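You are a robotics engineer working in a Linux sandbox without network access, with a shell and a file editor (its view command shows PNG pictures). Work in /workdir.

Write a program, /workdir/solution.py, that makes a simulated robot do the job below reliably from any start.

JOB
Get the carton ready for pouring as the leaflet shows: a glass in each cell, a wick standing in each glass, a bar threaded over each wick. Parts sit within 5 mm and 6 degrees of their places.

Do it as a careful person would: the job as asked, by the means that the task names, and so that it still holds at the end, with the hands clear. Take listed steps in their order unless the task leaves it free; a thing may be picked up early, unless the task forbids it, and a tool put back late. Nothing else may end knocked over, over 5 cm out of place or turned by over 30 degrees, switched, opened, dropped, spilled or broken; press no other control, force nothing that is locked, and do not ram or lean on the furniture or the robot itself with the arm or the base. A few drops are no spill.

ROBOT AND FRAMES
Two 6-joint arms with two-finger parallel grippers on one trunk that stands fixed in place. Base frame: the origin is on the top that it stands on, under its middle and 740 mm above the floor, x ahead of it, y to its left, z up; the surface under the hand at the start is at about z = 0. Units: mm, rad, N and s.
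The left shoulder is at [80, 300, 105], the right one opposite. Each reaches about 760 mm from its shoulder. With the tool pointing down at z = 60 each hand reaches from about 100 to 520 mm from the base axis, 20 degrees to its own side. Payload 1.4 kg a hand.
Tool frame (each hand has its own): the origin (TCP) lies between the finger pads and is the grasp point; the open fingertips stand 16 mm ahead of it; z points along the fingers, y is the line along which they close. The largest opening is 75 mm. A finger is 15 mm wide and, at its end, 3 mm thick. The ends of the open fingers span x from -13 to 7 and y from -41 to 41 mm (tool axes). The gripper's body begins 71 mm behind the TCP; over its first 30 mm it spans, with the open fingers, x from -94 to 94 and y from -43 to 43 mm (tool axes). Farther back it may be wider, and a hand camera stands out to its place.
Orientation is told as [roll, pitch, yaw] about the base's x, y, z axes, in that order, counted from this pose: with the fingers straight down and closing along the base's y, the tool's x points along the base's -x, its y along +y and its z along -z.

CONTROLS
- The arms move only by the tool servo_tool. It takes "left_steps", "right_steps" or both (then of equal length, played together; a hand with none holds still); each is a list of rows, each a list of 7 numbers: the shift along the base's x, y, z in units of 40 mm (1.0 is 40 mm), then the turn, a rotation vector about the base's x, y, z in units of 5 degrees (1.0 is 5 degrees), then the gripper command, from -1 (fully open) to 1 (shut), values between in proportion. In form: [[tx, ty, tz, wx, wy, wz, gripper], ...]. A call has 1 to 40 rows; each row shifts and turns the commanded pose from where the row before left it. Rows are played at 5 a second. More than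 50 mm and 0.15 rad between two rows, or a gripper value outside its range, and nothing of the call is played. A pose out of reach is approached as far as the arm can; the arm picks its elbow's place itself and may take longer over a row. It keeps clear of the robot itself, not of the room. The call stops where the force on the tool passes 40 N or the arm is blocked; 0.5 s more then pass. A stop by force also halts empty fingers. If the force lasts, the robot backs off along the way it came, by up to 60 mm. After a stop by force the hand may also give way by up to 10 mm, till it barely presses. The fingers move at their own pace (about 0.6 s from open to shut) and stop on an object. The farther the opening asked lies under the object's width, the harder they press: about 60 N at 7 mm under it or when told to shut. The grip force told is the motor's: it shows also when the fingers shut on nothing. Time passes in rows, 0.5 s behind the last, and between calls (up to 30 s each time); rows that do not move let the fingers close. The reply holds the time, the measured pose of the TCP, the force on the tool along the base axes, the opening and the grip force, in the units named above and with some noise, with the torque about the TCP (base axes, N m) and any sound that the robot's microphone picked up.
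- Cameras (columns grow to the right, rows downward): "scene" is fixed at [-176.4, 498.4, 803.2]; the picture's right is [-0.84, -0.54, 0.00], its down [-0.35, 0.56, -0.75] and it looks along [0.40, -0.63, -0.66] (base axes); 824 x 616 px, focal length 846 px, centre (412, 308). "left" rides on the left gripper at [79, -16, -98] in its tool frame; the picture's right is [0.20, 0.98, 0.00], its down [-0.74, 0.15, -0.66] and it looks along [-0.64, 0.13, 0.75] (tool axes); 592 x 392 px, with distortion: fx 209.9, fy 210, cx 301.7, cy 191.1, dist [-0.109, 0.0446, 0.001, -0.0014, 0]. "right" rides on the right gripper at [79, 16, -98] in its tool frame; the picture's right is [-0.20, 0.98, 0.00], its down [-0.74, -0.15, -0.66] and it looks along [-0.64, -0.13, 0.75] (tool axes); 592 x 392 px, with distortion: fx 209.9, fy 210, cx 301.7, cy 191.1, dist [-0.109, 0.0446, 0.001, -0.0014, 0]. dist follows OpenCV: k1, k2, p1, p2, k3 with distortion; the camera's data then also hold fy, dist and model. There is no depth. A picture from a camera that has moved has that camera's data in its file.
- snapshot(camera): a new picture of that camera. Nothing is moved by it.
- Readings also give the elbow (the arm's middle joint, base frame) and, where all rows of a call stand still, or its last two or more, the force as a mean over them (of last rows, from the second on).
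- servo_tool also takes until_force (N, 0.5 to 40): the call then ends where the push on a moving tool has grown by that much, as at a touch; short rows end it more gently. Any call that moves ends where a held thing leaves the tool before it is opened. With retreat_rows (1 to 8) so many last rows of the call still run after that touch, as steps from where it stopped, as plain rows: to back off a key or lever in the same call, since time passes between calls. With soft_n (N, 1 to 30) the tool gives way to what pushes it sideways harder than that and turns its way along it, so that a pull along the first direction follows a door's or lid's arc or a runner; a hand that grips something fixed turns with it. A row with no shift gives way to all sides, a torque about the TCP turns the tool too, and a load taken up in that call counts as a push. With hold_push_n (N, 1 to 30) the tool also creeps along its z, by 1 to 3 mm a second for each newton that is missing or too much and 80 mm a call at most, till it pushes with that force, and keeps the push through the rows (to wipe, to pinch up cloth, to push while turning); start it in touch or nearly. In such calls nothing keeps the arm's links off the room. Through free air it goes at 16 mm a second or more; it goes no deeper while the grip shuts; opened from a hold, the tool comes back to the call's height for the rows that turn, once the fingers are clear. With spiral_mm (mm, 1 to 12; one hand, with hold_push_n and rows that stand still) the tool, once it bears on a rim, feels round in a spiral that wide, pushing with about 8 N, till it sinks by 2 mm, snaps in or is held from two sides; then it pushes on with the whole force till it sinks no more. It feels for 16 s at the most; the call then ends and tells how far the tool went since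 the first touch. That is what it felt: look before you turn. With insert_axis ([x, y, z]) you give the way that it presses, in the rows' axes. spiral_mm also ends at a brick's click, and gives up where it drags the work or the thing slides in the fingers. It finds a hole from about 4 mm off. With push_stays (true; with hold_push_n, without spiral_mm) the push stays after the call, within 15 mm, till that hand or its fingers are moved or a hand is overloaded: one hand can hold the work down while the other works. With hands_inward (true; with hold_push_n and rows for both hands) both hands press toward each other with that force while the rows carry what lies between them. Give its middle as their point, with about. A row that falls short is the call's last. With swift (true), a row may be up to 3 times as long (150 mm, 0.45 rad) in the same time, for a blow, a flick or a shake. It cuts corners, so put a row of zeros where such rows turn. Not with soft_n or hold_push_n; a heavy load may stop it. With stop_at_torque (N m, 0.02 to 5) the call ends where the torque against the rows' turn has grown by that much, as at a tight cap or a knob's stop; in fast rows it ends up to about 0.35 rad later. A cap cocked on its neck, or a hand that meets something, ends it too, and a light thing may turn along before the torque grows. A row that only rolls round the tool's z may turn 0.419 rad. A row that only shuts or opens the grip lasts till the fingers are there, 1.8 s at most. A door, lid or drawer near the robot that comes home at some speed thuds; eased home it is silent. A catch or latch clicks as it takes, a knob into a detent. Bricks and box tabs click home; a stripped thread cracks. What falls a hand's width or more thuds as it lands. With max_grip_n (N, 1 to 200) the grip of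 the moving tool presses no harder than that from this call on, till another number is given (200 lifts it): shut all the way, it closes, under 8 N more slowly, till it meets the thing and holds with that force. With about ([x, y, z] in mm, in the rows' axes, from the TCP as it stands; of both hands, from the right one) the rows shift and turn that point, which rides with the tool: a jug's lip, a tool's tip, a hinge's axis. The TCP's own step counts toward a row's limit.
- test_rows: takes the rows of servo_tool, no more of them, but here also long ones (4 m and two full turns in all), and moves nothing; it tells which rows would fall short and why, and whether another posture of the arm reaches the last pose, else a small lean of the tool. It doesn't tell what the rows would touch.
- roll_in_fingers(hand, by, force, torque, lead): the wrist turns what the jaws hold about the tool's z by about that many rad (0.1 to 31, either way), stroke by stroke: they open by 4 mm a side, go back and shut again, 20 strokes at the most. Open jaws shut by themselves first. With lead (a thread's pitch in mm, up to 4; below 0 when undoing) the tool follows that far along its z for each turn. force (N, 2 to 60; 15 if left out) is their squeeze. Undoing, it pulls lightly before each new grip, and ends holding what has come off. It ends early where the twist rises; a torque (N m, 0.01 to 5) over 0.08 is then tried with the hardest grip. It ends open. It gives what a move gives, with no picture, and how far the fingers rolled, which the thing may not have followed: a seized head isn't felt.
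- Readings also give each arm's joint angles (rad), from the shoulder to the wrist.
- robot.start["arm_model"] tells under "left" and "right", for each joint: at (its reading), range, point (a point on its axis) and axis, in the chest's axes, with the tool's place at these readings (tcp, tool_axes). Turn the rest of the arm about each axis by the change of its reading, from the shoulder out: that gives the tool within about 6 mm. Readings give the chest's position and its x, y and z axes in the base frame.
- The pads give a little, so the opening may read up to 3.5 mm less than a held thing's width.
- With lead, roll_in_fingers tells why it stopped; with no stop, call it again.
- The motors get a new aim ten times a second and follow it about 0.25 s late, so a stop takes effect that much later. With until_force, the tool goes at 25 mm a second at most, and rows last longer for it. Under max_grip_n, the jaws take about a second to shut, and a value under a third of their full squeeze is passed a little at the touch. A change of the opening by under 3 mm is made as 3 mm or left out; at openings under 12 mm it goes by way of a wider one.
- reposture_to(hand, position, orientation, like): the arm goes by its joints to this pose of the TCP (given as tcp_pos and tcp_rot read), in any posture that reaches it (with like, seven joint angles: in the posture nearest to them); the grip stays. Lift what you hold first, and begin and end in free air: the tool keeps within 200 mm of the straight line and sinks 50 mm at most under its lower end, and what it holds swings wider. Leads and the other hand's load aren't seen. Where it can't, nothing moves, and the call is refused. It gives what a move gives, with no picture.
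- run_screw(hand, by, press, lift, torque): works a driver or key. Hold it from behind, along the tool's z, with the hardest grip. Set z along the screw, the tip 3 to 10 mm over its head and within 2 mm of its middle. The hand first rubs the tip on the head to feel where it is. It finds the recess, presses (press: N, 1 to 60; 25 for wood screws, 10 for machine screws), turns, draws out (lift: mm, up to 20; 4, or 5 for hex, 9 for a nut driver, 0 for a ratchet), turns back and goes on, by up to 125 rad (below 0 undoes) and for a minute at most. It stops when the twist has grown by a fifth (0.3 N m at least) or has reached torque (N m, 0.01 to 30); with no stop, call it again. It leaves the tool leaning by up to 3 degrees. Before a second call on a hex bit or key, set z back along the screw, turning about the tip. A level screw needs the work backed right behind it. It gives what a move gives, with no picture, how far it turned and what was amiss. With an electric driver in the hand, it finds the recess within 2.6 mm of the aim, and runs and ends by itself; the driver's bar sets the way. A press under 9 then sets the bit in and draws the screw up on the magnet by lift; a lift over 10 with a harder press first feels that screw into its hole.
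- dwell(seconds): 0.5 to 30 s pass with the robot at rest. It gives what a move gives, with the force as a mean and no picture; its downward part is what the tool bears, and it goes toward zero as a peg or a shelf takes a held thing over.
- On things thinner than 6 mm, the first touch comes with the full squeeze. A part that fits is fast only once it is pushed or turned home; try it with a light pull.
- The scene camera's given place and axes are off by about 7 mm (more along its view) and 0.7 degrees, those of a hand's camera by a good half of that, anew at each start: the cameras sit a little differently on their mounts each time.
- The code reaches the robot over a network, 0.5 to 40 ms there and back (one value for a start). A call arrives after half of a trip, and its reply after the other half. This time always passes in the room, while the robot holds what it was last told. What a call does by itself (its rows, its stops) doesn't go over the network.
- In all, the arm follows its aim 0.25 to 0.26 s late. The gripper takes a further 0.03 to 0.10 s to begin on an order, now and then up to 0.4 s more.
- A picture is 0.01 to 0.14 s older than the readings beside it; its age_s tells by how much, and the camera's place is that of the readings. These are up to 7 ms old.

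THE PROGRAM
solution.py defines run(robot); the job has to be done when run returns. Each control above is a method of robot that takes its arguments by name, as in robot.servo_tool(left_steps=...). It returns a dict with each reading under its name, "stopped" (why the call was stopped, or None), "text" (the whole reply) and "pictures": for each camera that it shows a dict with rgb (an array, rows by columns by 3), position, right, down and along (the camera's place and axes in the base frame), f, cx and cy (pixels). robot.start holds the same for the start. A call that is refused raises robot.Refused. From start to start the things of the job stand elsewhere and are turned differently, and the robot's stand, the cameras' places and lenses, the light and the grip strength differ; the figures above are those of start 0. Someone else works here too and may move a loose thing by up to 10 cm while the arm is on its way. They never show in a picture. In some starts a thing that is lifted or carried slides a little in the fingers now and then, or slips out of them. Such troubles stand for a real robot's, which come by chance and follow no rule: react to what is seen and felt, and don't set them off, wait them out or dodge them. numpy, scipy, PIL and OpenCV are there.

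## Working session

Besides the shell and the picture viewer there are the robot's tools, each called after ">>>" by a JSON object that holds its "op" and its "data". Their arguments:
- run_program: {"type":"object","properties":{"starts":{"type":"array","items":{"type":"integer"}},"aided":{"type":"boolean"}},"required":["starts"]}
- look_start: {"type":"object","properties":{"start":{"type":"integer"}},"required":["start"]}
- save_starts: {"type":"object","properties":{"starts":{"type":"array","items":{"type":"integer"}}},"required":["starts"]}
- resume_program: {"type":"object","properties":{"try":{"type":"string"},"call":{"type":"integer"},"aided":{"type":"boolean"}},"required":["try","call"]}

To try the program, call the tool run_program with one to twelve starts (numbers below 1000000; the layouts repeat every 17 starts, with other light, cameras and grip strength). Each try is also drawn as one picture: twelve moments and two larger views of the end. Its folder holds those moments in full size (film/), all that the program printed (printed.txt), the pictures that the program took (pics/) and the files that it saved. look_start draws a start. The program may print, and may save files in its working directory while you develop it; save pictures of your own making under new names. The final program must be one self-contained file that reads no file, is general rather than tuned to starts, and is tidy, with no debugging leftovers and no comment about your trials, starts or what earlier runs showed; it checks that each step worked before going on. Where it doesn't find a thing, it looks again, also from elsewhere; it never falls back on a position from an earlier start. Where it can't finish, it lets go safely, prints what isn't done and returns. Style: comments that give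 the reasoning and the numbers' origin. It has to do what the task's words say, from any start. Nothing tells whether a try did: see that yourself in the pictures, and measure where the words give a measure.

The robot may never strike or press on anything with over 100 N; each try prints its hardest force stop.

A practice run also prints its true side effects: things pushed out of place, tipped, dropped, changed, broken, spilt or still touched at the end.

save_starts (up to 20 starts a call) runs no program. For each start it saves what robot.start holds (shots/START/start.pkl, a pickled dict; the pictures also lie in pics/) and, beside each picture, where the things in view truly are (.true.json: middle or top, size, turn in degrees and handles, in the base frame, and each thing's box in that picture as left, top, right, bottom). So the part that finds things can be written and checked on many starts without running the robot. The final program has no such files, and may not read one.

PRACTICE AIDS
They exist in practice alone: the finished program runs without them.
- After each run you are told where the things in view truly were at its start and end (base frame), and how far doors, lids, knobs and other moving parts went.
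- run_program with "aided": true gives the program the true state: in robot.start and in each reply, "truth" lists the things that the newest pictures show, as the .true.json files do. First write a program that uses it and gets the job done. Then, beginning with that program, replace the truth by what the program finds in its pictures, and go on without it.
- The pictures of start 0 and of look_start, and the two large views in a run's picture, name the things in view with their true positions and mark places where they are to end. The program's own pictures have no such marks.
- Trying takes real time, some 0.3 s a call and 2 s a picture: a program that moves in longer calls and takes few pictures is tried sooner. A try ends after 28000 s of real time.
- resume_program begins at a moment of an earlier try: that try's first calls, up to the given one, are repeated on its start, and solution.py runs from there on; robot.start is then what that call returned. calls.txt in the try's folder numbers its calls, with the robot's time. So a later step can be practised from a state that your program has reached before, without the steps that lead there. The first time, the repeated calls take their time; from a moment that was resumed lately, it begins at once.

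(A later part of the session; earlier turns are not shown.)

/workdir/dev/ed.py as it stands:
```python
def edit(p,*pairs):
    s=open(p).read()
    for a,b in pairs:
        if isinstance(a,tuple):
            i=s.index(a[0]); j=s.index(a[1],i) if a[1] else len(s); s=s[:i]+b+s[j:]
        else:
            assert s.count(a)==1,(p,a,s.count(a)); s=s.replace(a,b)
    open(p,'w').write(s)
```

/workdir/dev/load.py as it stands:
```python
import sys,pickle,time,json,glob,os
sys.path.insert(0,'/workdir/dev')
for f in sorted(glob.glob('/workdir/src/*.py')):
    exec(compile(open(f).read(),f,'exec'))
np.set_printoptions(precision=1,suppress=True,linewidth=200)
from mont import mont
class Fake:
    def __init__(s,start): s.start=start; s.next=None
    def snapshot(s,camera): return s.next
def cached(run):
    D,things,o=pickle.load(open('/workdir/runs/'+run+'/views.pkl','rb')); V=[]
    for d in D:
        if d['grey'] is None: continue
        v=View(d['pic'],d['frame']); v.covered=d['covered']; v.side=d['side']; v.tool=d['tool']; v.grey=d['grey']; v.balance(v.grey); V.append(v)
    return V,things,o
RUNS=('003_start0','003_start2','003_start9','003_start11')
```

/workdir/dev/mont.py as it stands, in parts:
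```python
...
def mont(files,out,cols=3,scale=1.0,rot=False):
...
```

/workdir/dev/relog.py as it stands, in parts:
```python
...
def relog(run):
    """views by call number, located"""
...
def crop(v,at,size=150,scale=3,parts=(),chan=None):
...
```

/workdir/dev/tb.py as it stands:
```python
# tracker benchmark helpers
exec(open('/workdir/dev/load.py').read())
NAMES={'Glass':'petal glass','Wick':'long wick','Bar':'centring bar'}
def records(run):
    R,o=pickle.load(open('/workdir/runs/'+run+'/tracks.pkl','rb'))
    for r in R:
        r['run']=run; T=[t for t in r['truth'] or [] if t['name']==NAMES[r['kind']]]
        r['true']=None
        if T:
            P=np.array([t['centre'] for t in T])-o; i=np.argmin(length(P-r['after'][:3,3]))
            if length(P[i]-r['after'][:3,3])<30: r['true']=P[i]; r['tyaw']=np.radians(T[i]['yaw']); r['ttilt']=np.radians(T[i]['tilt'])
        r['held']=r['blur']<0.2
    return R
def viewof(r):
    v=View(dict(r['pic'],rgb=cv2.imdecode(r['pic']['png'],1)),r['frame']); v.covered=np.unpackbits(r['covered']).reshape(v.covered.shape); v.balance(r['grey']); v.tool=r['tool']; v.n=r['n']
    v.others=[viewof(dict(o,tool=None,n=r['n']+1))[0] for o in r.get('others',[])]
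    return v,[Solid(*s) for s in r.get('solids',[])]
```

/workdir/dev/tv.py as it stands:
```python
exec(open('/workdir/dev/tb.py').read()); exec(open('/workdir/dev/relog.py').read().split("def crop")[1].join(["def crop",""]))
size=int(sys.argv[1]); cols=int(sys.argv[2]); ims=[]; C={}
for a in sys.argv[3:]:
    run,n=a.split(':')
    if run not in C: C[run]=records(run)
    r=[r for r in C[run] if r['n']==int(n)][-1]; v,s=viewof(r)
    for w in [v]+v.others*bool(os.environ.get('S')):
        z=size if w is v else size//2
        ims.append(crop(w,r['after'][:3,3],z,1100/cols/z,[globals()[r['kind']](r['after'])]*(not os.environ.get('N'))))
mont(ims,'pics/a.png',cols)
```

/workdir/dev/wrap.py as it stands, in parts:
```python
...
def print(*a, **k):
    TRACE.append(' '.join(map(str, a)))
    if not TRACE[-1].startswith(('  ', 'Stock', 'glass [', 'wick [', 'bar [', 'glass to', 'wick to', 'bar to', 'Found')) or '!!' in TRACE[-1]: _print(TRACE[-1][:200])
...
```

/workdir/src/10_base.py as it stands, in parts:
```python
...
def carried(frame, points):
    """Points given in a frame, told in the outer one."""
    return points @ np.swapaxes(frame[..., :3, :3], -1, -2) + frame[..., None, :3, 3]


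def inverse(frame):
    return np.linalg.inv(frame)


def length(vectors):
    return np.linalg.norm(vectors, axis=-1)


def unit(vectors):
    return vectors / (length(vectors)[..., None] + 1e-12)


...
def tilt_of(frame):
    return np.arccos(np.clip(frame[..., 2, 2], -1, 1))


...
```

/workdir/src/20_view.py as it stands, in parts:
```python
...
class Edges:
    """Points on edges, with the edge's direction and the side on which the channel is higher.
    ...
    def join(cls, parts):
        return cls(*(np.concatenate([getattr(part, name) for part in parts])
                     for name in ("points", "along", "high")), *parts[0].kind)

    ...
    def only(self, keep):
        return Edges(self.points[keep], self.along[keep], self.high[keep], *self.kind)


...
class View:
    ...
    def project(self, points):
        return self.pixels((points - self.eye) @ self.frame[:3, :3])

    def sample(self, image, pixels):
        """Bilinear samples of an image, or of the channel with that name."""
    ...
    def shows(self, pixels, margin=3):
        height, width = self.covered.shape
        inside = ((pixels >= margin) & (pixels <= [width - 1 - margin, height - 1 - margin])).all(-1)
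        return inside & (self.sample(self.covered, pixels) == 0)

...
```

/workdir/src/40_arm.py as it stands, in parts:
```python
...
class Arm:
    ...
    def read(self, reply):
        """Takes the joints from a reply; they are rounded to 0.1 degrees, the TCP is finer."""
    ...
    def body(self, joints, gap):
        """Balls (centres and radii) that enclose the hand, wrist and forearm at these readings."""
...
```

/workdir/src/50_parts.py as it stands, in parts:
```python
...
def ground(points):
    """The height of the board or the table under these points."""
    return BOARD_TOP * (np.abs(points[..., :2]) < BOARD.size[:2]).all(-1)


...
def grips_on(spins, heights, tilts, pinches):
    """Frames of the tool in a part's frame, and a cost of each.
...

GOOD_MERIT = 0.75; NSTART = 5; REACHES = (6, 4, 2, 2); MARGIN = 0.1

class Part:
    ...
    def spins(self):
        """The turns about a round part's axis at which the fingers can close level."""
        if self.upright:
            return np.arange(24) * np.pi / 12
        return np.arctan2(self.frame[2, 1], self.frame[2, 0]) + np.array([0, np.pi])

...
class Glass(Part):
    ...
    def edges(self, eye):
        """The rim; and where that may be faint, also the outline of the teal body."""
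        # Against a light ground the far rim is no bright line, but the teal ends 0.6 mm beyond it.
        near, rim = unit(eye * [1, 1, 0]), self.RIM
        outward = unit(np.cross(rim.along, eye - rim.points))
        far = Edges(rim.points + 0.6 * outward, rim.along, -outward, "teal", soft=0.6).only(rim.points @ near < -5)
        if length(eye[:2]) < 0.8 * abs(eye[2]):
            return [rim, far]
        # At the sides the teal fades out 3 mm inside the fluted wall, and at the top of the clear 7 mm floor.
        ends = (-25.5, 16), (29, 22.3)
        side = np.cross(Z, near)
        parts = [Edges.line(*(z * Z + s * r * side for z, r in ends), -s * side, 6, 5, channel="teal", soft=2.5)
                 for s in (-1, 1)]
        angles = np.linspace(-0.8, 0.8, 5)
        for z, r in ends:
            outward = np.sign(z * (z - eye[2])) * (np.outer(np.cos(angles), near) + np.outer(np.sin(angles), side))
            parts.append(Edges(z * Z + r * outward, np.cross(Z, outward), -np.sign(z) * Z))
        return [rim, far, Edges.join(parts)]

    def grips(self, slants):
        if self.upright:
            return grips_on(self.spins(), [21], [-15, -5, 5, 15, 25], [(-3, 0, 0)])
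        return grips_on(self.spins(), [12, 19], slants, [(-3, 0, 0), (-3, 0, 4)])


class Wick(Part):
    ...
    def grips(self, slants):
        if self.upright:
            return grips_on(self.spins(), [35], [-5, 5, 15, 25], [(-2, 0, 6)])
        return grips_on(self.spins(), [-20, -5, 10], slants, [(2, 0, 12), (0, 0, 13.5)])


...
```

View /workdir/pics/a.png

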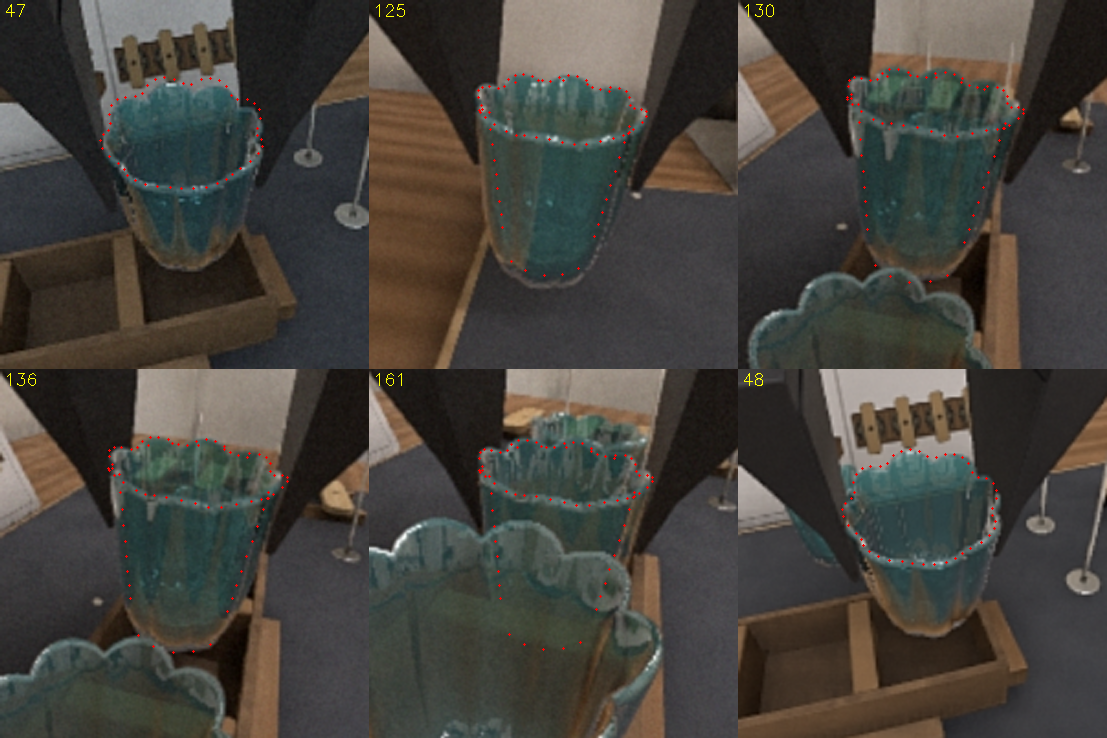

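```bash
cd /workdir; export OMP_NUM_THREADS=1; grep -n "glass" runs/014_start3/trace.txt | cut -c1-190 | sed -n 30,110p
```

```text
41:    #111 glass ok 0.51 (0.36 0.40) at [-107.1  430.7   21.6] moved [-0.   0.1  0. ] tilt 84 yaw 146 err [-0.1 -0.3  0.6] true tilt 84 yaw 172
43:    #113 glass ok 0.46 (0.39 0.40) at [-107.1  430.7   21.6] moved [-0.  0.  0.] tilt 84 yaw 146 err [-0.1 -0.3  0.6] true tilt 84 yaw 172
45:    #116 glass ok 0.42 (0.36 0.38) at [-107.   430.7   21.6] moved [0.1 0.  0. ] tilt 84 yaw 146 err [-0.  -0.3  0.6] true tilt 84 yaw 172
46:    #121 glass ok 0.39 (0.40 0.42) at [-108.2  432.7   41.6] moved [0.6 0.  0.1] tilt 86 yaw 138 err [ 0.8 -0.3  0.6] true tilt 86 yaw 174
47:glass to [ 0. 31. 46.] cost 5.2
48:    #124 glass LOST 0.22 (0.21 0.27) at [-5.  37.  90.6] moved [0. 0. 0.] tilt 4 yaw -89 err [ 0.   0.  -1.4] true tilt 3 yaw -45
49:    #124 glass MOVED 0.65 (0.21 0.43) at [-4.9 54.3 90.7] moved [ 0.1 17.2  0.1] tilt 18 yaw -88 err [ 0.1 17.3 -1.3] true tilt 3 yaw -45
50:Trouble: the glass has slid too far to go there
51:    #127 glass ok 0.62 (0.44 0.49) at [-4.8 55.3 90.3] moved [-0.   1.  -0.4] tilt 18 yaw -88 err [ 0.2 18.3 -0.7] true tilt 3 yaw -45
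52:glass to [-105.  180.   43.] cost 2.0
53:    #129 glass ok 0.62 (0.42 0.49) at [-5.  55.  90.3] moved [-0.2  0.6 -0.3] tilt 19 yaw -88 err [ 0.  18.  -0.7] true tilt 3 yaw -45
54:    #132 glass ok 0.67 (0.42 0.47) at [-107.2  184.7   61.5] moved [ 0.4 -0.2  0.1] tilt 2 yaw -46 err [-10.2  12.7   4.5] true tilt 13 yaw -2
55:    #134 glass ok 0.65 (0.40 0.47) at [-107.2  184.5   61.5] moved [ 0.3 -0.3  0.1] tilt 2 yaw -46 err [-10.2  12.5   4.5] true tilt 13 yaw -2
57:    #137 glass ok 0.65 (0.39 0.48) at [-106.2  181.3   57.9] moved [ 0.3 -0.3  0. ] tilt 2 yaw -45 err [-10.2  12.3   3.9] true tilt 13 yaw -2
58:    #139 glass ok 0.65 (0.41 0.47) at [-106.4  181.4   58. ] moved [ 0.2 -0.1  0. ] tilt 2 yaw -45 err [-10.4  12.4   4. ] true tilt 13 yaw -2
60:    #148 glass MOVED 0.59 (0.23 0.43) at [-103.5  178.8   52.6] moved [-0.9  2.4  2.6] tilt 2 yaw -44 err [-9.5 12.8  5.6] true tilt 20 yaw -1
62:    #157 glass MOVED 0.55 (0.25 0.40) at [-99.3 174.4  52. ] moved [-0.2  0.7  0.9] tilt 6 yaw -44 err [-8.3 10.4  5. ] true tilt 27 yaw -1
64:    #166 glass ok 0.53 (0.33 0.39) at [-97.3 173.1  52.7] moved [0.2 0.1 0.1] tilt 2 yaw -45 err [-7.3 10.1  5.7] true tilt 31 yaw -2
65:    #169 glass MOVED 0.50 (0.18 0.36) at [-94.3 167.9  52.6] moved [-0.6  1.5  3. ] tilt 6 yaw -45 err [-6.3  8.9  6.6] true tilt 37 yaw 0
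66:    #171 glass ok 0.50 (0.35 0.39) at [-94.4 167.9  52.5] moved [-0.1  0.  -0.1] tilt 6 yaw -45 err [-6.4  8.9  6.5] true tilt 37 yaw 0
68:    #180 glass ok 0.45 (0.27 0.34) at [-101.3  174.9   51. ] moved [-0.2  0.4  0.1] tilt 2 yaw -45 err [-5.3  8.9  6. ] true tilt 44 yaw 0
70:    #189 glass ok 0.38 (0.26 0.32) at [-103.1  176.5   47.6] moved [-0.1  0.2  0.1] tilt 1 yaw -46 err [-4.1  7.5  2.6] true tilt 49 yaw 2
72:    #197 glass ok 0.38 (0.23 0.29) at [-102.9  177.    47.5] moved [ 0.3 -0.1  0. ] tilt 1 yaw -45 err [-3.9  7.   3.5] true tilt 49 yaw 3
73:    #200 glass LOST 0.31 (0.22 0.30) at [-101.2  173.1   43.9] moved [0. 0. 0.] tilt 1 yaw -45 err [-3.2  5.1  0.9] true tilt 54 yaw 5
74:    #200 glass MOVED 0.51 (0.22 0.36) at [-104.8  177.6   48.1] moved [-3.6  4.5  4.2] tilt 10 yaw -38 err [-6.8  9.6  5.1] true tilt 54 yaw 5
75:    #202 glass ok 0.51 (0.35 0.38) at [-104.7  177.8   48. ] moved [ 0.1  0.2 -0. ] tilt 10 yaw -38 err [-6.7  9.8  5. ] true tilt 54 yaw 5
77:    #211 glass LOST 0.33 (0.21 0.31) at [-105.8  180.    41.5] moved [0. 0. 0.] tilt 1 yaw -45 err [-5.8  7.   1.5] true tilt 67 yaw 0
78:    #211 glass MOVED 0.48 (0.21 0.31) at [-107.2  180.1   41.1] moved [-1.5  0.1 -0.4] tilt 5 yaw -42 err [-7.2  7.1  1.1] true tilt 67 yaw 0
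80:    #220 glass MOVED 0.46 (0.20 0.31) at [-111.5  184.9   46. ] moved [-1.3  2.3  3.1] tilt 1 yaw -43 err [-6.5  7.9  6. ] true tilt 71 yaw 4
82:    #229 glass MOVED 0.50 (0.20 0.36) at [-105.7  183.3   45.6] moved [0.4 1.  2.1] tilt 2 yaw -46 err [-6.7 10.3  7.6] true tilt 72 yaw 3
83:    #232 glass ok 0.48 (0.34 0.40) at [-105.7  183.5   45.6] moved [0.  0.4 0.1] tilt 2 yaw -47 err [-6.7 10.5  7.6] true tilt 72 yaw 3
84:    #235 glass LOST 0.07 (0.05 0.10) at [-105.7  183.5   43. ] moved [0. 0. 0.] tilt 0 yaw -47 err [ 9.3 23.5  9. ] true tilt 84 yaw 21
85:Trouble: the glass is not where it should be
90:glass [131.1 342.1  43.1] left 7.0 fault inf
91:    #282 glass ok 0.96 (0.73 0.75) at [131.1 342.1  43.1] moved [-0. -0. -0.] tilt 0 yaw 13 err [0.1 0.1 0.1] true tilt 0 yaw 104
93:    #284 glass ok 0.88 (0.70 0.70) at [131.1 342.1  43. ] moved [ 0. -0. -0.] tilt 0 yaw 13 err [0.1 0.1 0. ] true tilt 0 yaw 104
95:    #292 glass ok 0.73 (0.63 0.64) at [131.1 342.1  43. ] moved [ 0. -0.  0.] tilt 0 yaw 13 err [0.1 0.1 0. ] true tilt 0 yaw 104
96:    #297 glass ok 0.81 (0.63 0.65) at [127.9 342.8  60.8] moved [ 0.6 -0.2  1.1] tilt 2 yaw 13 err [-1.1  0.8  0.8] true tilt 2 yaw 104
97:glass to [ 0. 93. 46.] cost 7.3
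98:    #300 glass ok 0.56 (0.52 0.57) at [ -7.4 102.   87.5] moved [ 0.6 -0.3  1.1] tilt 3 yaw 0 err [-1.4  1.   0.5] true tilt 3 yaw 90
99:    #302 glass ok 0.54 (0.51 0.56) at [ -6.8 101.2  87.8] moved [ 0.6 -0.3  1.1] tilt 3 yaw 0 err [-1.8  1.2  0.8] true tilt 3 yaw 90
101:    #307 glass ok 0.57 (0.54 0.56) at [-0.4 95.1 87.5] moved [ 0.6 -0.2  1.2] tilt 4 yaw -0 err [-1.4  1.1  0.5] true tilt 5 yaw 90
102:    #309 glass ok 0.55 (0.55 0.55) at [-0.3 95.3 87.4] moved [ 0.7 -0.1  1.2] tilt 4 yaw -0 err [-1.3  1.3  0.4] true tilt 5 yaw 90
104:    #318 glass MOVED 0.63 (0.37 0.55) at [-3.9 97.4 49.1] moved [-1.4  2.6  2.2] tilt 8 yaw 2 err [-0.9  0.4  0.1] true tilt 9 yaw 92
106:    #325 glass ok 0.74 (0.49 0.50) at [ 0.9 93.  48.2] moved [-0.1  0.1  0. ] tilt 0 yaw 0 err [-1.1  1.   0.2] true tilt 1 yaw 91
107:    #328 glass ok 0.69 (0.48 0.49) at [ 0.6 93.5 46.8] moved [-0.1  0.1 -0. ] tilt 0 yaw 0 err [-1.4  0.5  0.8] true tilt 1 yaw 91
108:    #331 glass ok 0.90 (0.67 0.66) at [ 1.1 92.9 46. ] moved [ 0.5 -0.6  0. ] tilt 0 yaw 1 err [-0.9 -0.1  0. ] true tilt 0 yaw 91
109:Found [('glass', [-114.7, 160.7, 34.5], 1.47, 0.35)]
111:glass [-114.7  160.7   34.5] right 4.1 fault inf
112:    #367 glass ok 0.75 (0.52 0.56) at [-114.9  160.6   34.5] moved [-0.2 -0.1  0. ] tilt 84 yaw -69 err [-0.9  1.6  0.5] true tilt 84 yaw 21
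114:    #369 glass ok 0.73 (0.53 0.56) at [-115.   160.5   34.5] moved [-0.1 -0.   0. ] tilt 84 yaw -70 err [-1.   1.5  0.5] true tilt 84 yaw 21
116:    #372 glass ok 0.56 (0.41 0.46) at [-115.   160.5   34.5] moved [-0.1 -0.  -0. ] tilt 84 yaw -70 err [-1.   1.5  0.5] true tilt 84 yaw 21
117:    #377 glass ok 0.55 (0.43 0.43) at [-116.2  158.    54.5] moved [ 0.1  0.2 -0.1] tilt 86 yaw -31 err [-1.2  1.   0.5] true tilt 86 yaw 21
118:glass to [-105.  210.   43.] cost 1.5
119:    #380 glass ok 1.00 (0.87 0.00) at [-106.3  208.1   66.4] moved [0.4 0.  0.3] tilt 4 yaw -12 err [-1.3  1.1 -0.6] true tilt 3 yaw 78
120:    #382 glass ok 1.00 (0.84 0.00) at [-106.3  208.1   66.4] moved [ 0.4 -0.   0.3] tilt 4 yaw -12 err [-1.3  1.1 -0.6] true tilt 3 yaw 78
122:    #386 glass ok 1.00 (0.85 0.00) at [-107.2  209.7   58.2] moved [ 0.4 -0.   0.3] tilt 3 yaw -12 err [-1.2  0.7  0.2] true tilt 3 yaw 78
123:    #388 glass ok 1.00 (0.85 0.00) at [-107.2  209.7   58.2] moved [ 0.4 -0.   0.3] tilt 3 yaw -12 err [-1.2  0.7  0.2] true tilt 3 yaw 78
125:    #397 glass ok 1.00 (0.84 0.00) at [-104.5  210.4   45.1] moved [0.5 0.  0.2] tilt 1 yaw -12 err [-0.5  0.4  0.1] true tilt 1 yaw 78
126:    #400 glass ok 1.00 (0.83 0.00) at [-104.5  210.1   43.7] moved [0.5 0.  0.2] tilt 1 yaw -12 err [-0.5  1.1 -0.3] true tilt 1 yaw 78
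127:    #403 glass ok 1.00 (0.81 0.00) at [-104.1  209.3   43. ] moved [ 0.4 -0.9  0. ] tilt 0 yaw -12 err [-1.1  0.3  0. ] true tilt 0 yaw 78
128:glass [-104.1  209.3   43. ] right 3.2 fault inf
129:    #406 glass ok 0.98 (0.70 0.71) at [-104.   209.3   43. ] moved [0.1 0.1 0. ] tilt 0 yaw -12 err [-1.   0.3  0. ] true tilt 0 yaw 78
131:    #410 glass ok 0.96 (0.72 0.72) at [-104.   209.3   43. ] moved [ 0. -0.  0.] tilt 0 yaw -13 err [-1.   0.3  0. ] true tilt 0 yaw 78
133:    #413 glass ok 1.00 (0.60 0.61) at [-104.   209.3   43. ] moved [ 0. -0.  0.] tilt 0 yaw -12 err [-1.   0.3  0. ] true tilt 0 yaw 78
134:    #418 glass ok 1.00 (0.59 0.59) at [-105.5  208.2   66.9] moved [ 0.3 -0.   0.2] tilt 4 yaw -13 err [-0.5  1.2 -0.1] true tilt 4 yaw 78
135:glass to [ 0. 31. 46.] cost 2.9
136:    #421 glass ok 0.87 (0.50 0.56) at [-5.9 27.9 90.6] moved [-0.   0.1  0.3] tilt 8 yaw 46 err [-0.9 -0.1 -0.4] true tilt 8 yaw 135
137:    #423 glass ok 0.90 (0.51 0.57) at [-5.9 27.9 90.7] moved [0.  0.1 0.3] tilt 8 yaw 46 err [-0.9 -0.1 -0.3] true tilt 8 yaw 135
139:    #426 glass ok 0.87 (0.50 0.56) at [-4.  30.4 86.2] moved [-0.1  0.1  0.3] tilt 8 yaw 45 err [-1.   0.4 -0.8] true tilt 8 yaw 135
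140:    #428 glass ok 0.87 (0.50 0.55) at [-3.9 30.4 86.1] moved [-0.1  0.1  0.3] tilt 7 yaw 45 err [-0.9  0.4 -0.9] true tilt 8 yaw 135
142:    #433 glass ok 1.00 (0.57 0.57) at [ 1.4 30.5 47.7] moved [0.1 0.1 0.2] tilt 1 yaw 45 err [-0.6  0.5 -0.3] true tilt 2 yaw 135
144:    #437 glass ok 0.97 (0.56 0.57) at [ 0.1 32.5 49.3] moved [0.2 0.1 0.2] tilt 1 yaw 45 err [-0.9  1.5 -0.7] true tilt 2 yaw 135
146:    #441 glass ok 1.00 (0.55 0.56) at [-0.2 29.9 48.7] moved [0.1 0.2 0.2] tilt 1 yaw 44 err [-0.2 -0.1 -0.3] true tilt 1 yaw 134
147:    #444 glass ok 0.97 (0.56 0.58) at [-0.2 29.9 47.1] moved [0.1 0.1 0.2] tilt 1 yaw 44 err [-0.2 -0.1 -0.9] true tilt 1 yaw 134
148:    #447 glass ok 0.92 (0.69 0.73) at [ 0.3 30.  46. ] moved [ 0.4  0.1 -0. ] tilt 0 yaw 44 err [-0.7  0.  -0. ] true tilt 0 yaw 134
149:Stock: [('glass', [0.0, -93.3, 45.7]), ('glass', [0.0, -31.1, 45.6]), ('glass', [0.9, 92.9, 46.0]), ('glass', [0.4, 30.2, 45.7])]
222:Stock: [('glass', [0.0, -93.2, 45.8]), ('glass', [0.1, -31.1, 45.6]), ('glass', [0.9, 92.8, 45.9]), ('wick', [-0.3, -31.1, 69.2]), ('wick', [1.0, 29.9, 69.0]), ('wick', [1.2, 93.5, 69.1]
295:Stock: [('glass', [0.0, -93.2, 45.7]), ('glass', [0.1, -31.1, 45.6]), ('glass', [0.8, 93.2, 45.8]), ('wick', [-0.7, -30.9, 69.4]), ('wick', [0.6, 29.8, 69.6]), ('wick', [0.9, 93.9, 69.3]
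```

```bash
cd /workdir; export OMP_NUM_THREADS=1; sed -i "s/if r\['n'\]==int(n)\]\[-1\]/if int(n)-1<=r['n']<=int(n)][0]/" dev/tv.py; S=1 python3 dev/tv.py 220 4 014_start3:116 014_start3:121 014_start3:124 014_start14:181 014_start16:37 014_start16:139 014_start3:300
```

```text
(no output)
```

View /workdir/pics/a.png

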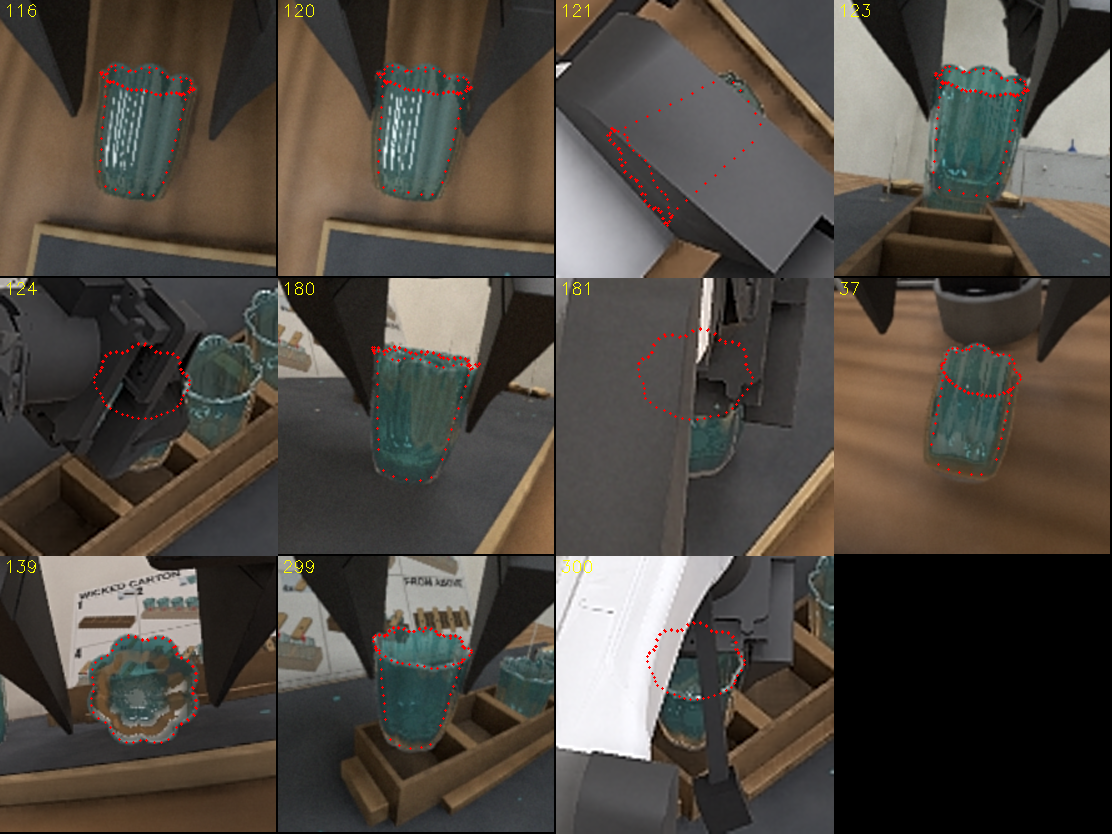

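```bash
cd /workdir; export OMP_NUM_THREADS=1; cat > dev/s1.py <<'E'
exec(open('/workdir/dev/tb.py').read()); exec(open('/workdir/dev/relog.py').read().split("def crop")[1].join(["def crop",""]))
ims=[]; C={}
for a in sys.argv[1:]:
    run,n=a.split(':')
    if run not in C: C[run]=records(run)
    r=[r for r in C[run] if int(n)-1<=r['n']<=int(n)][0]; v,s=viewof(r)
    red,green,blue=np.moveaxis(v.rgb/np.asarray(v.grey,np.float32),-1,0); teal=1.5*(green-red)/(red+green+blue+.3)
    g=Glass(r['before'])
    ims+=[crop(v,g.place,130,2.8),crop(v,g.place,130,2.8,[g],chan=(0.5+teal*2.5).astype(np.float32)),crop(v,g.place,130,2.8,[g],chan=(.3+v.channels['teal']*2).astype(np.float32))]
mont(ims,'pics/a.png',3)
E
python3 dev/s1.py 014_start3:116 014_start3:124 014_start14:181 014_start16:37
```

```text
(no output)
```

View /workdir/pics/a.png

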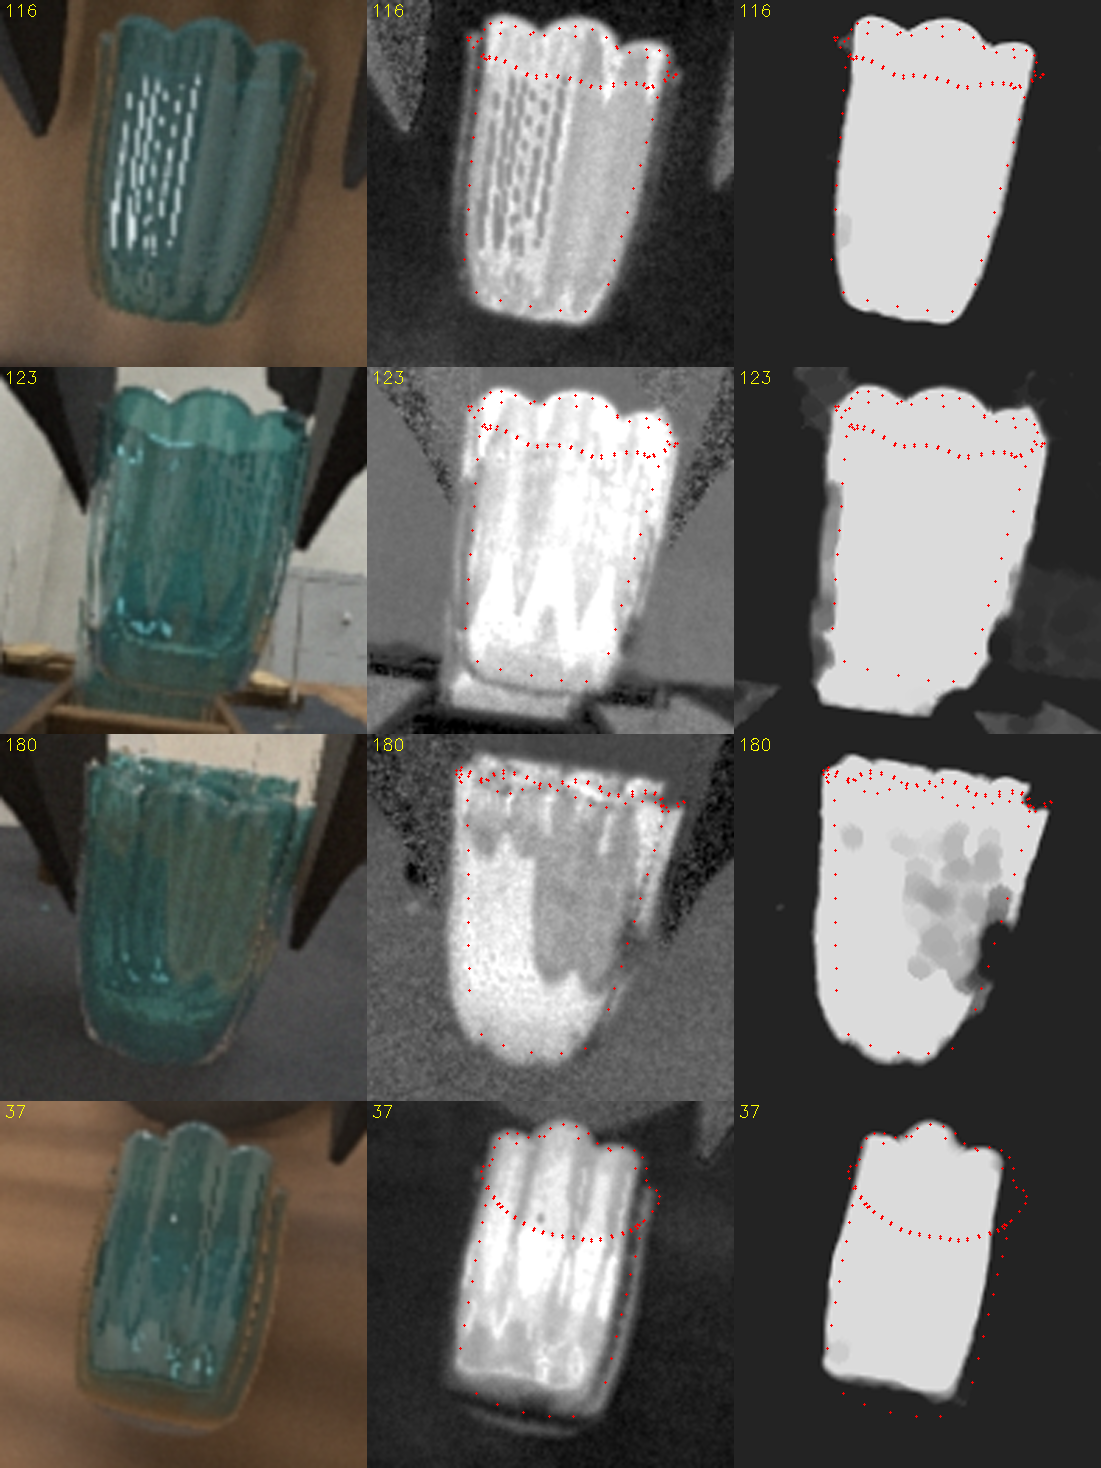

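```bash
cd /workdir; cat dev/tb1.py; echo ------; cat dev/tb4.py; echo -----; cat dev/tb0.py; echo ----; cat dev/dry.py
```

```text
# replays the held sequences through the present tracker
exec(open('/workdir/dev/tb.py').read())
def sequences(R):
    S=[]; last=None
    for r in R:
        if r['held']:
            if last is None or not last['held']: S.append([])
            if not (last and last['n']==r['n']): S[-1].append(r)
        last=r
    return S
class FakeArm: pass
def play(seq,views,log=None):
    r=seq[0]; part=globals()[r['kind']](r['before']); hold=inverse(r['tool'])@r['before']
    both=np.kron(np.eye(2),r['tool'][:3,:3]); arm=FakeArm(); arm.held=part; arm.hold=hold; arm.anchor=(hold,both.T@r['spread']@both); arm.gap=np.mean(part.GAPS); out=[]
    job=Job.__new__(Job)
    for r,(v,sol) in zip(seq,views):
        job.look=lambda arm:v; job.overview=lambda arm:(v.others+[v])[0]; job.blinds=lambda p:sol
        try: job.see_held(arm); ok=True
        except Trouble: ok=False
        e=part.place-r['true'] if r['true'] is not None else np.full(3,np.nan)
        out.append((r['kind'],r['run'][9:],r['n'],ok,part.moved,e,tilt_of(part.frame)-r.get('ttilt',np.nan),getattr(part,'merits',(0,0)),part.frame.copy()))
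    return out
DEF={k:v for k,v in globals().items() if k.isupper()}
if __name__=='__main__':
    kinds=sys.argv[1].split(','); runs=sys.argv[2].split(','); variants=sys.argv[3:] or ['pass']
    SS=[s for run in runs for s in sequences(records(run)) if s[0]['kind'] in kinds]; OO={v:[] for v in variants}; TT=dict.fromkeys(variants,0)
    for seq in SS:
        views=[viewof(r) for r in seq]
        for var in variants: globals().update(DEF); exec(var); t=time.time(); OO[var]+=play(seq,views); TT[var]+=time.time()-t
    for var in variants:
        print('==',var,'%.0f ms'%(1e3*TT[var]/len(OO[var])))
        for k in kinds:
            o=[x for x in OO[var] if x[0]==k]; E=np.array([x[5] for x in o]); A=np.degrees([x[6] for x in o])
            print(k,len(o),'lost',sum(not x[3] for x in o),'moved',sum(x[4] for x in o),'mean',np.nanmean(E,0),'rms',np.sqrt(np.nanmean(E**2,0)),'tilt %.1f'%np.sqrt(np.nanmean(A**2)),'bad',(length(E)>1.9).sum())
            if len(variants)==1:
                for x in o:
                    if x[4] or not x[3] or length(x[5])>1.9: print('  ',x[1:5],x[5],'%.0f'%np.degrees(x[6]),'%.2f %.2f'%x[7])
------
# synthetic slides: perturb the anchor, see whether see_held finds the part again
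__name__='x'; exec(open('/workdir/dev/tb1.py').read())
kinds=sys.argv[1].split(','); runs=sys.argv[2].split(','); variants=sys.argv[3:] or ['pass']
rng=np.random.default_rng(1); OUT={v:[] for v in variants}
for run in runs:
  for seq in sequences(records(run)):
    if seq[0]['kind'] not in kinds: continue
    views=[viewof(r) for r in seq]; globals().update(DEF); ref=play(seq,views)
    for i in rng.permutation(len(seq))[:5]:
        r,x=seq[i],ref[i]
        if not length(x[5])<1.5: continue
        for rep in range(2):
            K=globals()[r['kind']]; hold=inverse(r['tool'])@x[-1]
            st=np.array([rng.normal()*3.5,0,rng.normal()*4.5,rng.normal()*K.SWING[0]/3,rng.uniform(-.17,.17),rng.normal()*K.SWING[2]/3])
            h=frame_of(turn(st[3:]),st[:3])@hold
            both=np.kron(np.eye(2),r['tool'][:3,:3])
            r2=dict(r,before=r['tool']@h,spread=both@spread_of((0.6, 0.8, 0.5), (0.03, 0.015, 0.04))@both.T)
            for var in variants:
                globals().update(DEF); exec(var); y=play([r2,r2],[views[i]]*2)[-1]
                foot=carried(y[-1],K.FOOT[None])[0]-carried(x[-1],K.FOOT[None])[0]
                OUT[var].append((r['kind'],y[3],length(foot),np.degrees(np.arccos(min(1,y[-1][:3,2]@x[-1][:3,2]))),run[9:],r['n'],st))
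for var in variants:
    print('==',var)
    for k in kinds:
        o=[x for x in OUT[var] if x[0]==k]; e=np.array([x[2] for x in o]); ok=np.array([x[1] for x in o])
        print(k,len(o),'lost',(~ok).sum(),'foot err pct50/80/95',np.percentile(e[ok],[50,80,95]),'>2',(e[ok]>2).sum(),'>4',(e[ok]>4).sum(),'ang95 %.1f'%np.percentile([x[3] for x in o if x[1]],95))
        if len(variants)==1:
            for x in o:
                if not x[1] or x[2]>2: print('   ',x[4:6],x[1],'%.1f %.1f'%x[2:4],x[6][:3],np.degrees(x[6][3:]))
-----
exec(open('/workdir/dev/tb.py').read())
R=sum((records(r) for r in sys.argv[1:]),[])
for kind in NAMES:
  for held in (True,False):
    S=[r for r in R if r['kind']==kind and r['held']==held and r['true'] is not None]
    E=np.array([r['after'][:3,3]-r['true'] for r in S]); sh=np.array([r['share'] for r in S])
    print(kind,held,len(S),'mean',E.mean(0),'rms',np.sqrt((E**2).mean(0)),'share',np.percentile(sh,[0,10,50]).round(2).tolist())
    print('   bad',[(r['run'][9:],r['n'],e.round(1).tolist()) for r,e in zip(S,E) if length(e)>1.9][:12],(length(E)>1.9).sum())
----
# kinematic dry run: no pictures, perception replaced by truth; tests the planners on all layouts
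exec(open('/workdir/dev/load.py').read())
ONLYGLASS=os.environ.get('G')
class Dry:
    def __init__(s,st): s.start=st
def dry(k,verbose=False):
    st=pickle.load(open(f'/workdir/shots/{k}/start.pkl','rb'))
    job=Job(Dry(st)); T={}
    for f in glob.glob(f'/workdir/shots/{k}/pics/*.true.json'):
        for t in json.load(open(f))['things']: T[t['name'],tuple(t['centre'])]=t
    o=np.array([t['centre'] for t in T.values() if t['name']=='pouring carton'][0])*[1,1,0]
    for a in job.arms:
        a.linkage.given_base=frame_of(place=-o)
        def follow(path,pace,a=a):
            path=np.array(path); P=a.linkage.true_chain(np.vstack([a.joints,path]))[0][:,:3,3]
            if pace>10 and verbose: print('   travel',a.side,P.round(0).tolist())
            a.joints=path[-1]
            if a.held: a.held.frame=a.tool@a.hold
        a.follow=follow; a.open_to=lambda g,a=a,**k: setattr(a,'gap',g or np.mean(job.busy[1].GAPS))
        a.find_fingers=lambda v:True; a.locate=lambda v,s:True
    class V: pass
    def look(arm):
        v=V(); v.tool=arm.tool; v.located=True
        if arm.held: arm.held.frame=arm.tool@arm.hold
        return v
    job.overview=look; Part.refit=lambda *a:type('F',(),dict(merit=1)); job.look=look; Part.fit=Part.track=lambda *a,**k:True; Part.moved=False
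    t0=time.time(); job.survey(); job.unseen=[]
    lf=[t for t in T.values() if 'leaflet' in t['name']]; c=np.array(lf[0]['centre'])-o if lf else np.array([272,0,0])
    job.leaflet=Solid(frame_of(turn(np.radians(27)*Y),(c[0]-95,c[1],0))@frame_of(place=(60,0,110)),(63,212,190))
    for t in T.values():
        if t['name']=='petal glass':
            R=turn(np.radians(t['yaw'])*Z)@turn(np.radians(t['tilt'])*Y)@turn(.3*Z)
            job.parts.append(Glass(frame_of(R,np.array(t['centre'])-o)))
    for x in (-90,-30,30,90): job.parts+=[Wick(frame_of(place=(x,-195,59))),Bar(spun(np.pi/2,(x,-295,28)))]
    print('== start',k,o,sum(isinstance(p,Glass) for p in job.parts),'glasses')
    try:
        for c in CELLS[sum(isinstance(p,Glass) for p in job.parts):]: job.parts.append(Glass(frame_of(place=(0,c,46))))
        for _ in range(20):
            parts=job.next_parts()
            if not parts or (ONLYGLASS and not isinstance(parts[0],Glass)): break
            job.take_next(parts); job.put(job.busy[0])
        for a in job.arms: job.park(a)
    except Trouble as e: print('TROUBLE',e)
    print('%.0fs'%(time.time()-t0))
if __name__=='__main__':
    for k in sys.argv[2:]: dry(int(k),sys.argv[1]=='v')
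```

```bash
cd /workdir; export OMP_NUM_THREADS=1; cat > dev/s2.py <<'E'
exec(open('/workdir/dev/tb.py').read())
out=[]; ends=[]
for run in '014_start3 014_start11 014_start13 014_start14 014_start16 014_start12'.split():
  for r in records(run):
    if r['kind']!='Glass' or r['true'] is None or length(r['after'][:3,3]-r['true'])>1.6 or abs(tilt_of(r['after'])-r['ttilt'])>.03: continue
    eye=carried(inverse(r['after']),r['frame'][None,:3,3])[0]
    if length(eye[:2])<0.8*abs(eye[2]): continue
    r['others']=[]; v,s=viewof(r); near=unit(eye*[1,1,0]); side=np.cross(Z,near); d=length(eye[:2])
    row=[]
    for z in (-22,-15,-8,0,8,15,22):
        for sg in (-1,1):
            rr=np.arange(10,32,.25); a=rr/d
            P=z*Z+rr[:,None]*(sg*side*np.sqrt(1-a*a)[:,None]+near*a[:,None]); px=v.project(carried(r['after'],P)); t=v.sample('teal',px)
            ok=v.shows(px)[:60].all() and t[-1]<.05 and t[0]>.2
            row.append(rr[np.argmin(np.gradient(t))] if ok else np.nan)
    out.append(row)
    zz=np.arange(-40,-10,.25); sg=1 if eye[2]>-26 else -1
    t=v.sample('teal',v.project(carried(r['after'],zz[:,None]*Z+16*sg*near)))
    ends.append((np.degrees(np.arctan2(eye[2]+26,d)),zz[np.argmax(np.gradient(t))] if t[0]<.05 else np.nan))
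O=np.array(out).reshape(-1,7,2).transpose(1,0,2).reshape(7,-1); print(len(out)); print(np.nanpercentile(O,[10,25,50,75,90],axis=1), np.isfinite(O).sum(1))
E=np.array(ends)
for lo in range(-30,70,10):
    m=(E[:,0]>lo)&(E[:,0]<lo+10)&np.isfinite(E[:,1])
    if m.any(): print(lo,m.sum(),np.percentile(E[m,1],[10,50,90]))
E
python3 dev/s2.py
```

```text
148
[[13.4 14.5 13.5 14.2 18.5 20.2 20.1]
 [15.  17.2 17.5 19.  19.8 21.1 20.8]
 [17.2 18.5 19.  21.2 22.  23.  23.5]
 [18.9 20.2 21.  22.  22.8 23.8 24.5]
 [19.5 20.8 21.5 22.5 23.  24.  25.1]] [138 186 201 164  81  66  65]
0 3 [-32.  -28.  -27.6]
10 2 [-27.9 -27.8 -27.6]
20 9 [-28.1 -27.8 -27.8]
30 4 [-20.6 -14.  -12.9]
40 50 [-25.8 -17.8 -13.2]
50 76 [-39.  -25.1 -10.2]
```

```bash
cd /workdir; export OMP_NUM_THREADS=1; cp -r src dev/src_014; cat > /tmp/e.py <<'E'
exec(open('dev/ed.py').read())
edit('src/50_parts.py',(('''        """The rim; and where that may be faint''','''    def grips(self, slants):
        if self.upright:
            return grips_on(self.spins(), [21]'''),'''        """The rim's bright line; and as that may be faint, the outline of the teal body."""
        near, rim, rise = unit(eye * [1, 1, 0]), self.RIM, unit(eye - 29 * Z)[2]
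        # The teal ends 0.6 mm beyond that half of the rim which stands out against the ground.
        outward = np.sign(rise) * unit(np.cross(rim.along, eye - rim.points))
        brim = Edges(rim.points + 0.6 * outward, rim.along, -outward, "teal", soft=0.6)
        edges = [brim.only(np.sign(rise) * rim.points @ near < -5)] + [rim] * int(rise > RISE)
        if rise < STEEP:
            # It fades out some 2 mm inside the fluted wall, and 2 mm over the foot.
            side, z = np.cross(Z, near), np.linspace(-22, 22, 8)
            walls = [np.outer(z, Z) + np.outer(21 + 0.14 * z - 0.0012 * z * z, s * side) for s in (-1, 1)]
            parts = [Edges(wall, np.gradient(wall, axis=0), -wall, "teal", soft=SOFT) for wall in walls]
            angles = np.linspace(-0.8, 0.8, 5)
            outward = np.sign(eye[2] + 27) * (np.outer(np.cos(angles), near) + np.outer(np.sin(angles), side))
            edges.append(Edges.join(parts + [Edges(16 * outward - 27 * Z, np.cross(Z, outward), Z)]))
        return edges

'''),('GOOD_MERIT = 0.75;','GOOD_MERIT = 0.75; RISE = 0.1; STEEP = 0.65; SOFT = 2.5;'))
E
python3 /tmp/e.py; python3 dev/tb1.py Glass 014_start3,014_start11,014_start13,014_start14,014_start16,014_start12 | cut -c1-150
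```

```text
== pass 164 ms
Glass 249 lost 0 moved 18 mean [ 0.1  0.  -0.1] rms [0.7 1.1 0.8] tilt 2.1 bad 28
   ('3', 147, True, True) [-1.2  2.7 -0.3] -1 0.41 0.88
   ('3', 156, True, True) [-1.8  1.8 -0.4] -2 0.42 0.94
   ('3', 165, True, False) [-1.4  1.5 -0.3] -1 0.89 0.00
   ('3', 168, True, True) [ 0.7 -1.2  0.2] -4 0.41 0.88
   ('3', 179, True, True) [ 0.6 -0.6 -0.3] -5 0.71 0.85
   ('3', 188, True, True) [ 1.9 -1.3 -2.5] -6 0.68 0.88
   ('3', 196, True, False) [ 1.7 -1.3 -1.3] -5 0.87 0.00
   ('3', 199, True, True) [ 2.4 -2.4 -2.5] -8 0.61 0.86
   ('3', 201, True, False) [ 2.2 -2.1 -2.4] -7 0.85 0.00
   ('3', 210, True, True) [ 0.8 -5.6 -4.6] -12 0.46 0.73
   ('3', 219, True, False) [ 2.2 -6.6 -3.6] -12 0.44 0.52
   ('3', 228, True, True) [1.5 0.5 0.8] -11 0.39 0.51
   ('3', 231, True, False) [1.2 1.3 1.1] -9 0.54 0.60
   ('3', 301, True, False) [-1.5  1.4  0.8] -0 0.52 0.56
   ('3', 317, True, True) [ 1.5 -1.5 -0.5] -1 0.35 0.54
   ('3', 324, True, False) [ 1.8 -1.6 -0.4] -1 0.45 0.45
   ('3', 327, True, False) [ 1.4 -1.9  0.2] -1 0.43 0.44
   ('13', 85, True, False) [ 2.  -0.4 -0.1] -0 0.83 0.00
   ('14', 45, True, True) [0.2 0.2 0.1] -0 0.69 0.79
   ('14', 180, True, True) [-1.9  3.8  1.3] 2 0.34 0.62
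   ('14', 182, True, False) [-1.9  4.   1.3] 2 0.59 0.61
   ('14', 186, True, True) [-2.6  6.1  4.8] 1 0.34 0.53
   ('14', 195, True, True) [-0.5  3.2  0.3] -2 0.29 0.53
   ('14', 204, True, True) [-0.   2.5  1.4] -7 0.28 0.55
   ('14', 207, True, True) [ 1.8 -0.2  2. ] -15 0.36 0.58
   ('14', 209, True, True) [0.3 0.  0.3] -0 0.61 0.78
   ('14', 217, True, True) [ 0.8 -0.5 -0.1] -2 0.58 0.73
   ('14', 226, True, True) [ 1.  -2.6 -0.9] 1 0.61 0.87
   ('14', 234, True, False) [ 0.5 -2.6 -0.7] 2 0.86 0.00
   ('14', 237, True, False) [ 1.3 -1.9 -0.6] 2 0.90 0.00
   ('16', 95, True, False) [ 2.2 -0.1  0.4] -0 0.71 0.72
   ('16', 143, True, False) [2.5 2.6 1. ] -0 0.33 0.43
   ('16', 153, True, False) [ 0.6  0.4 -1.9] 1 0.80 0.00
   ('16', 155, True, False) [ 0.6  0.4 -1.8] 1 0.79 0.00
```

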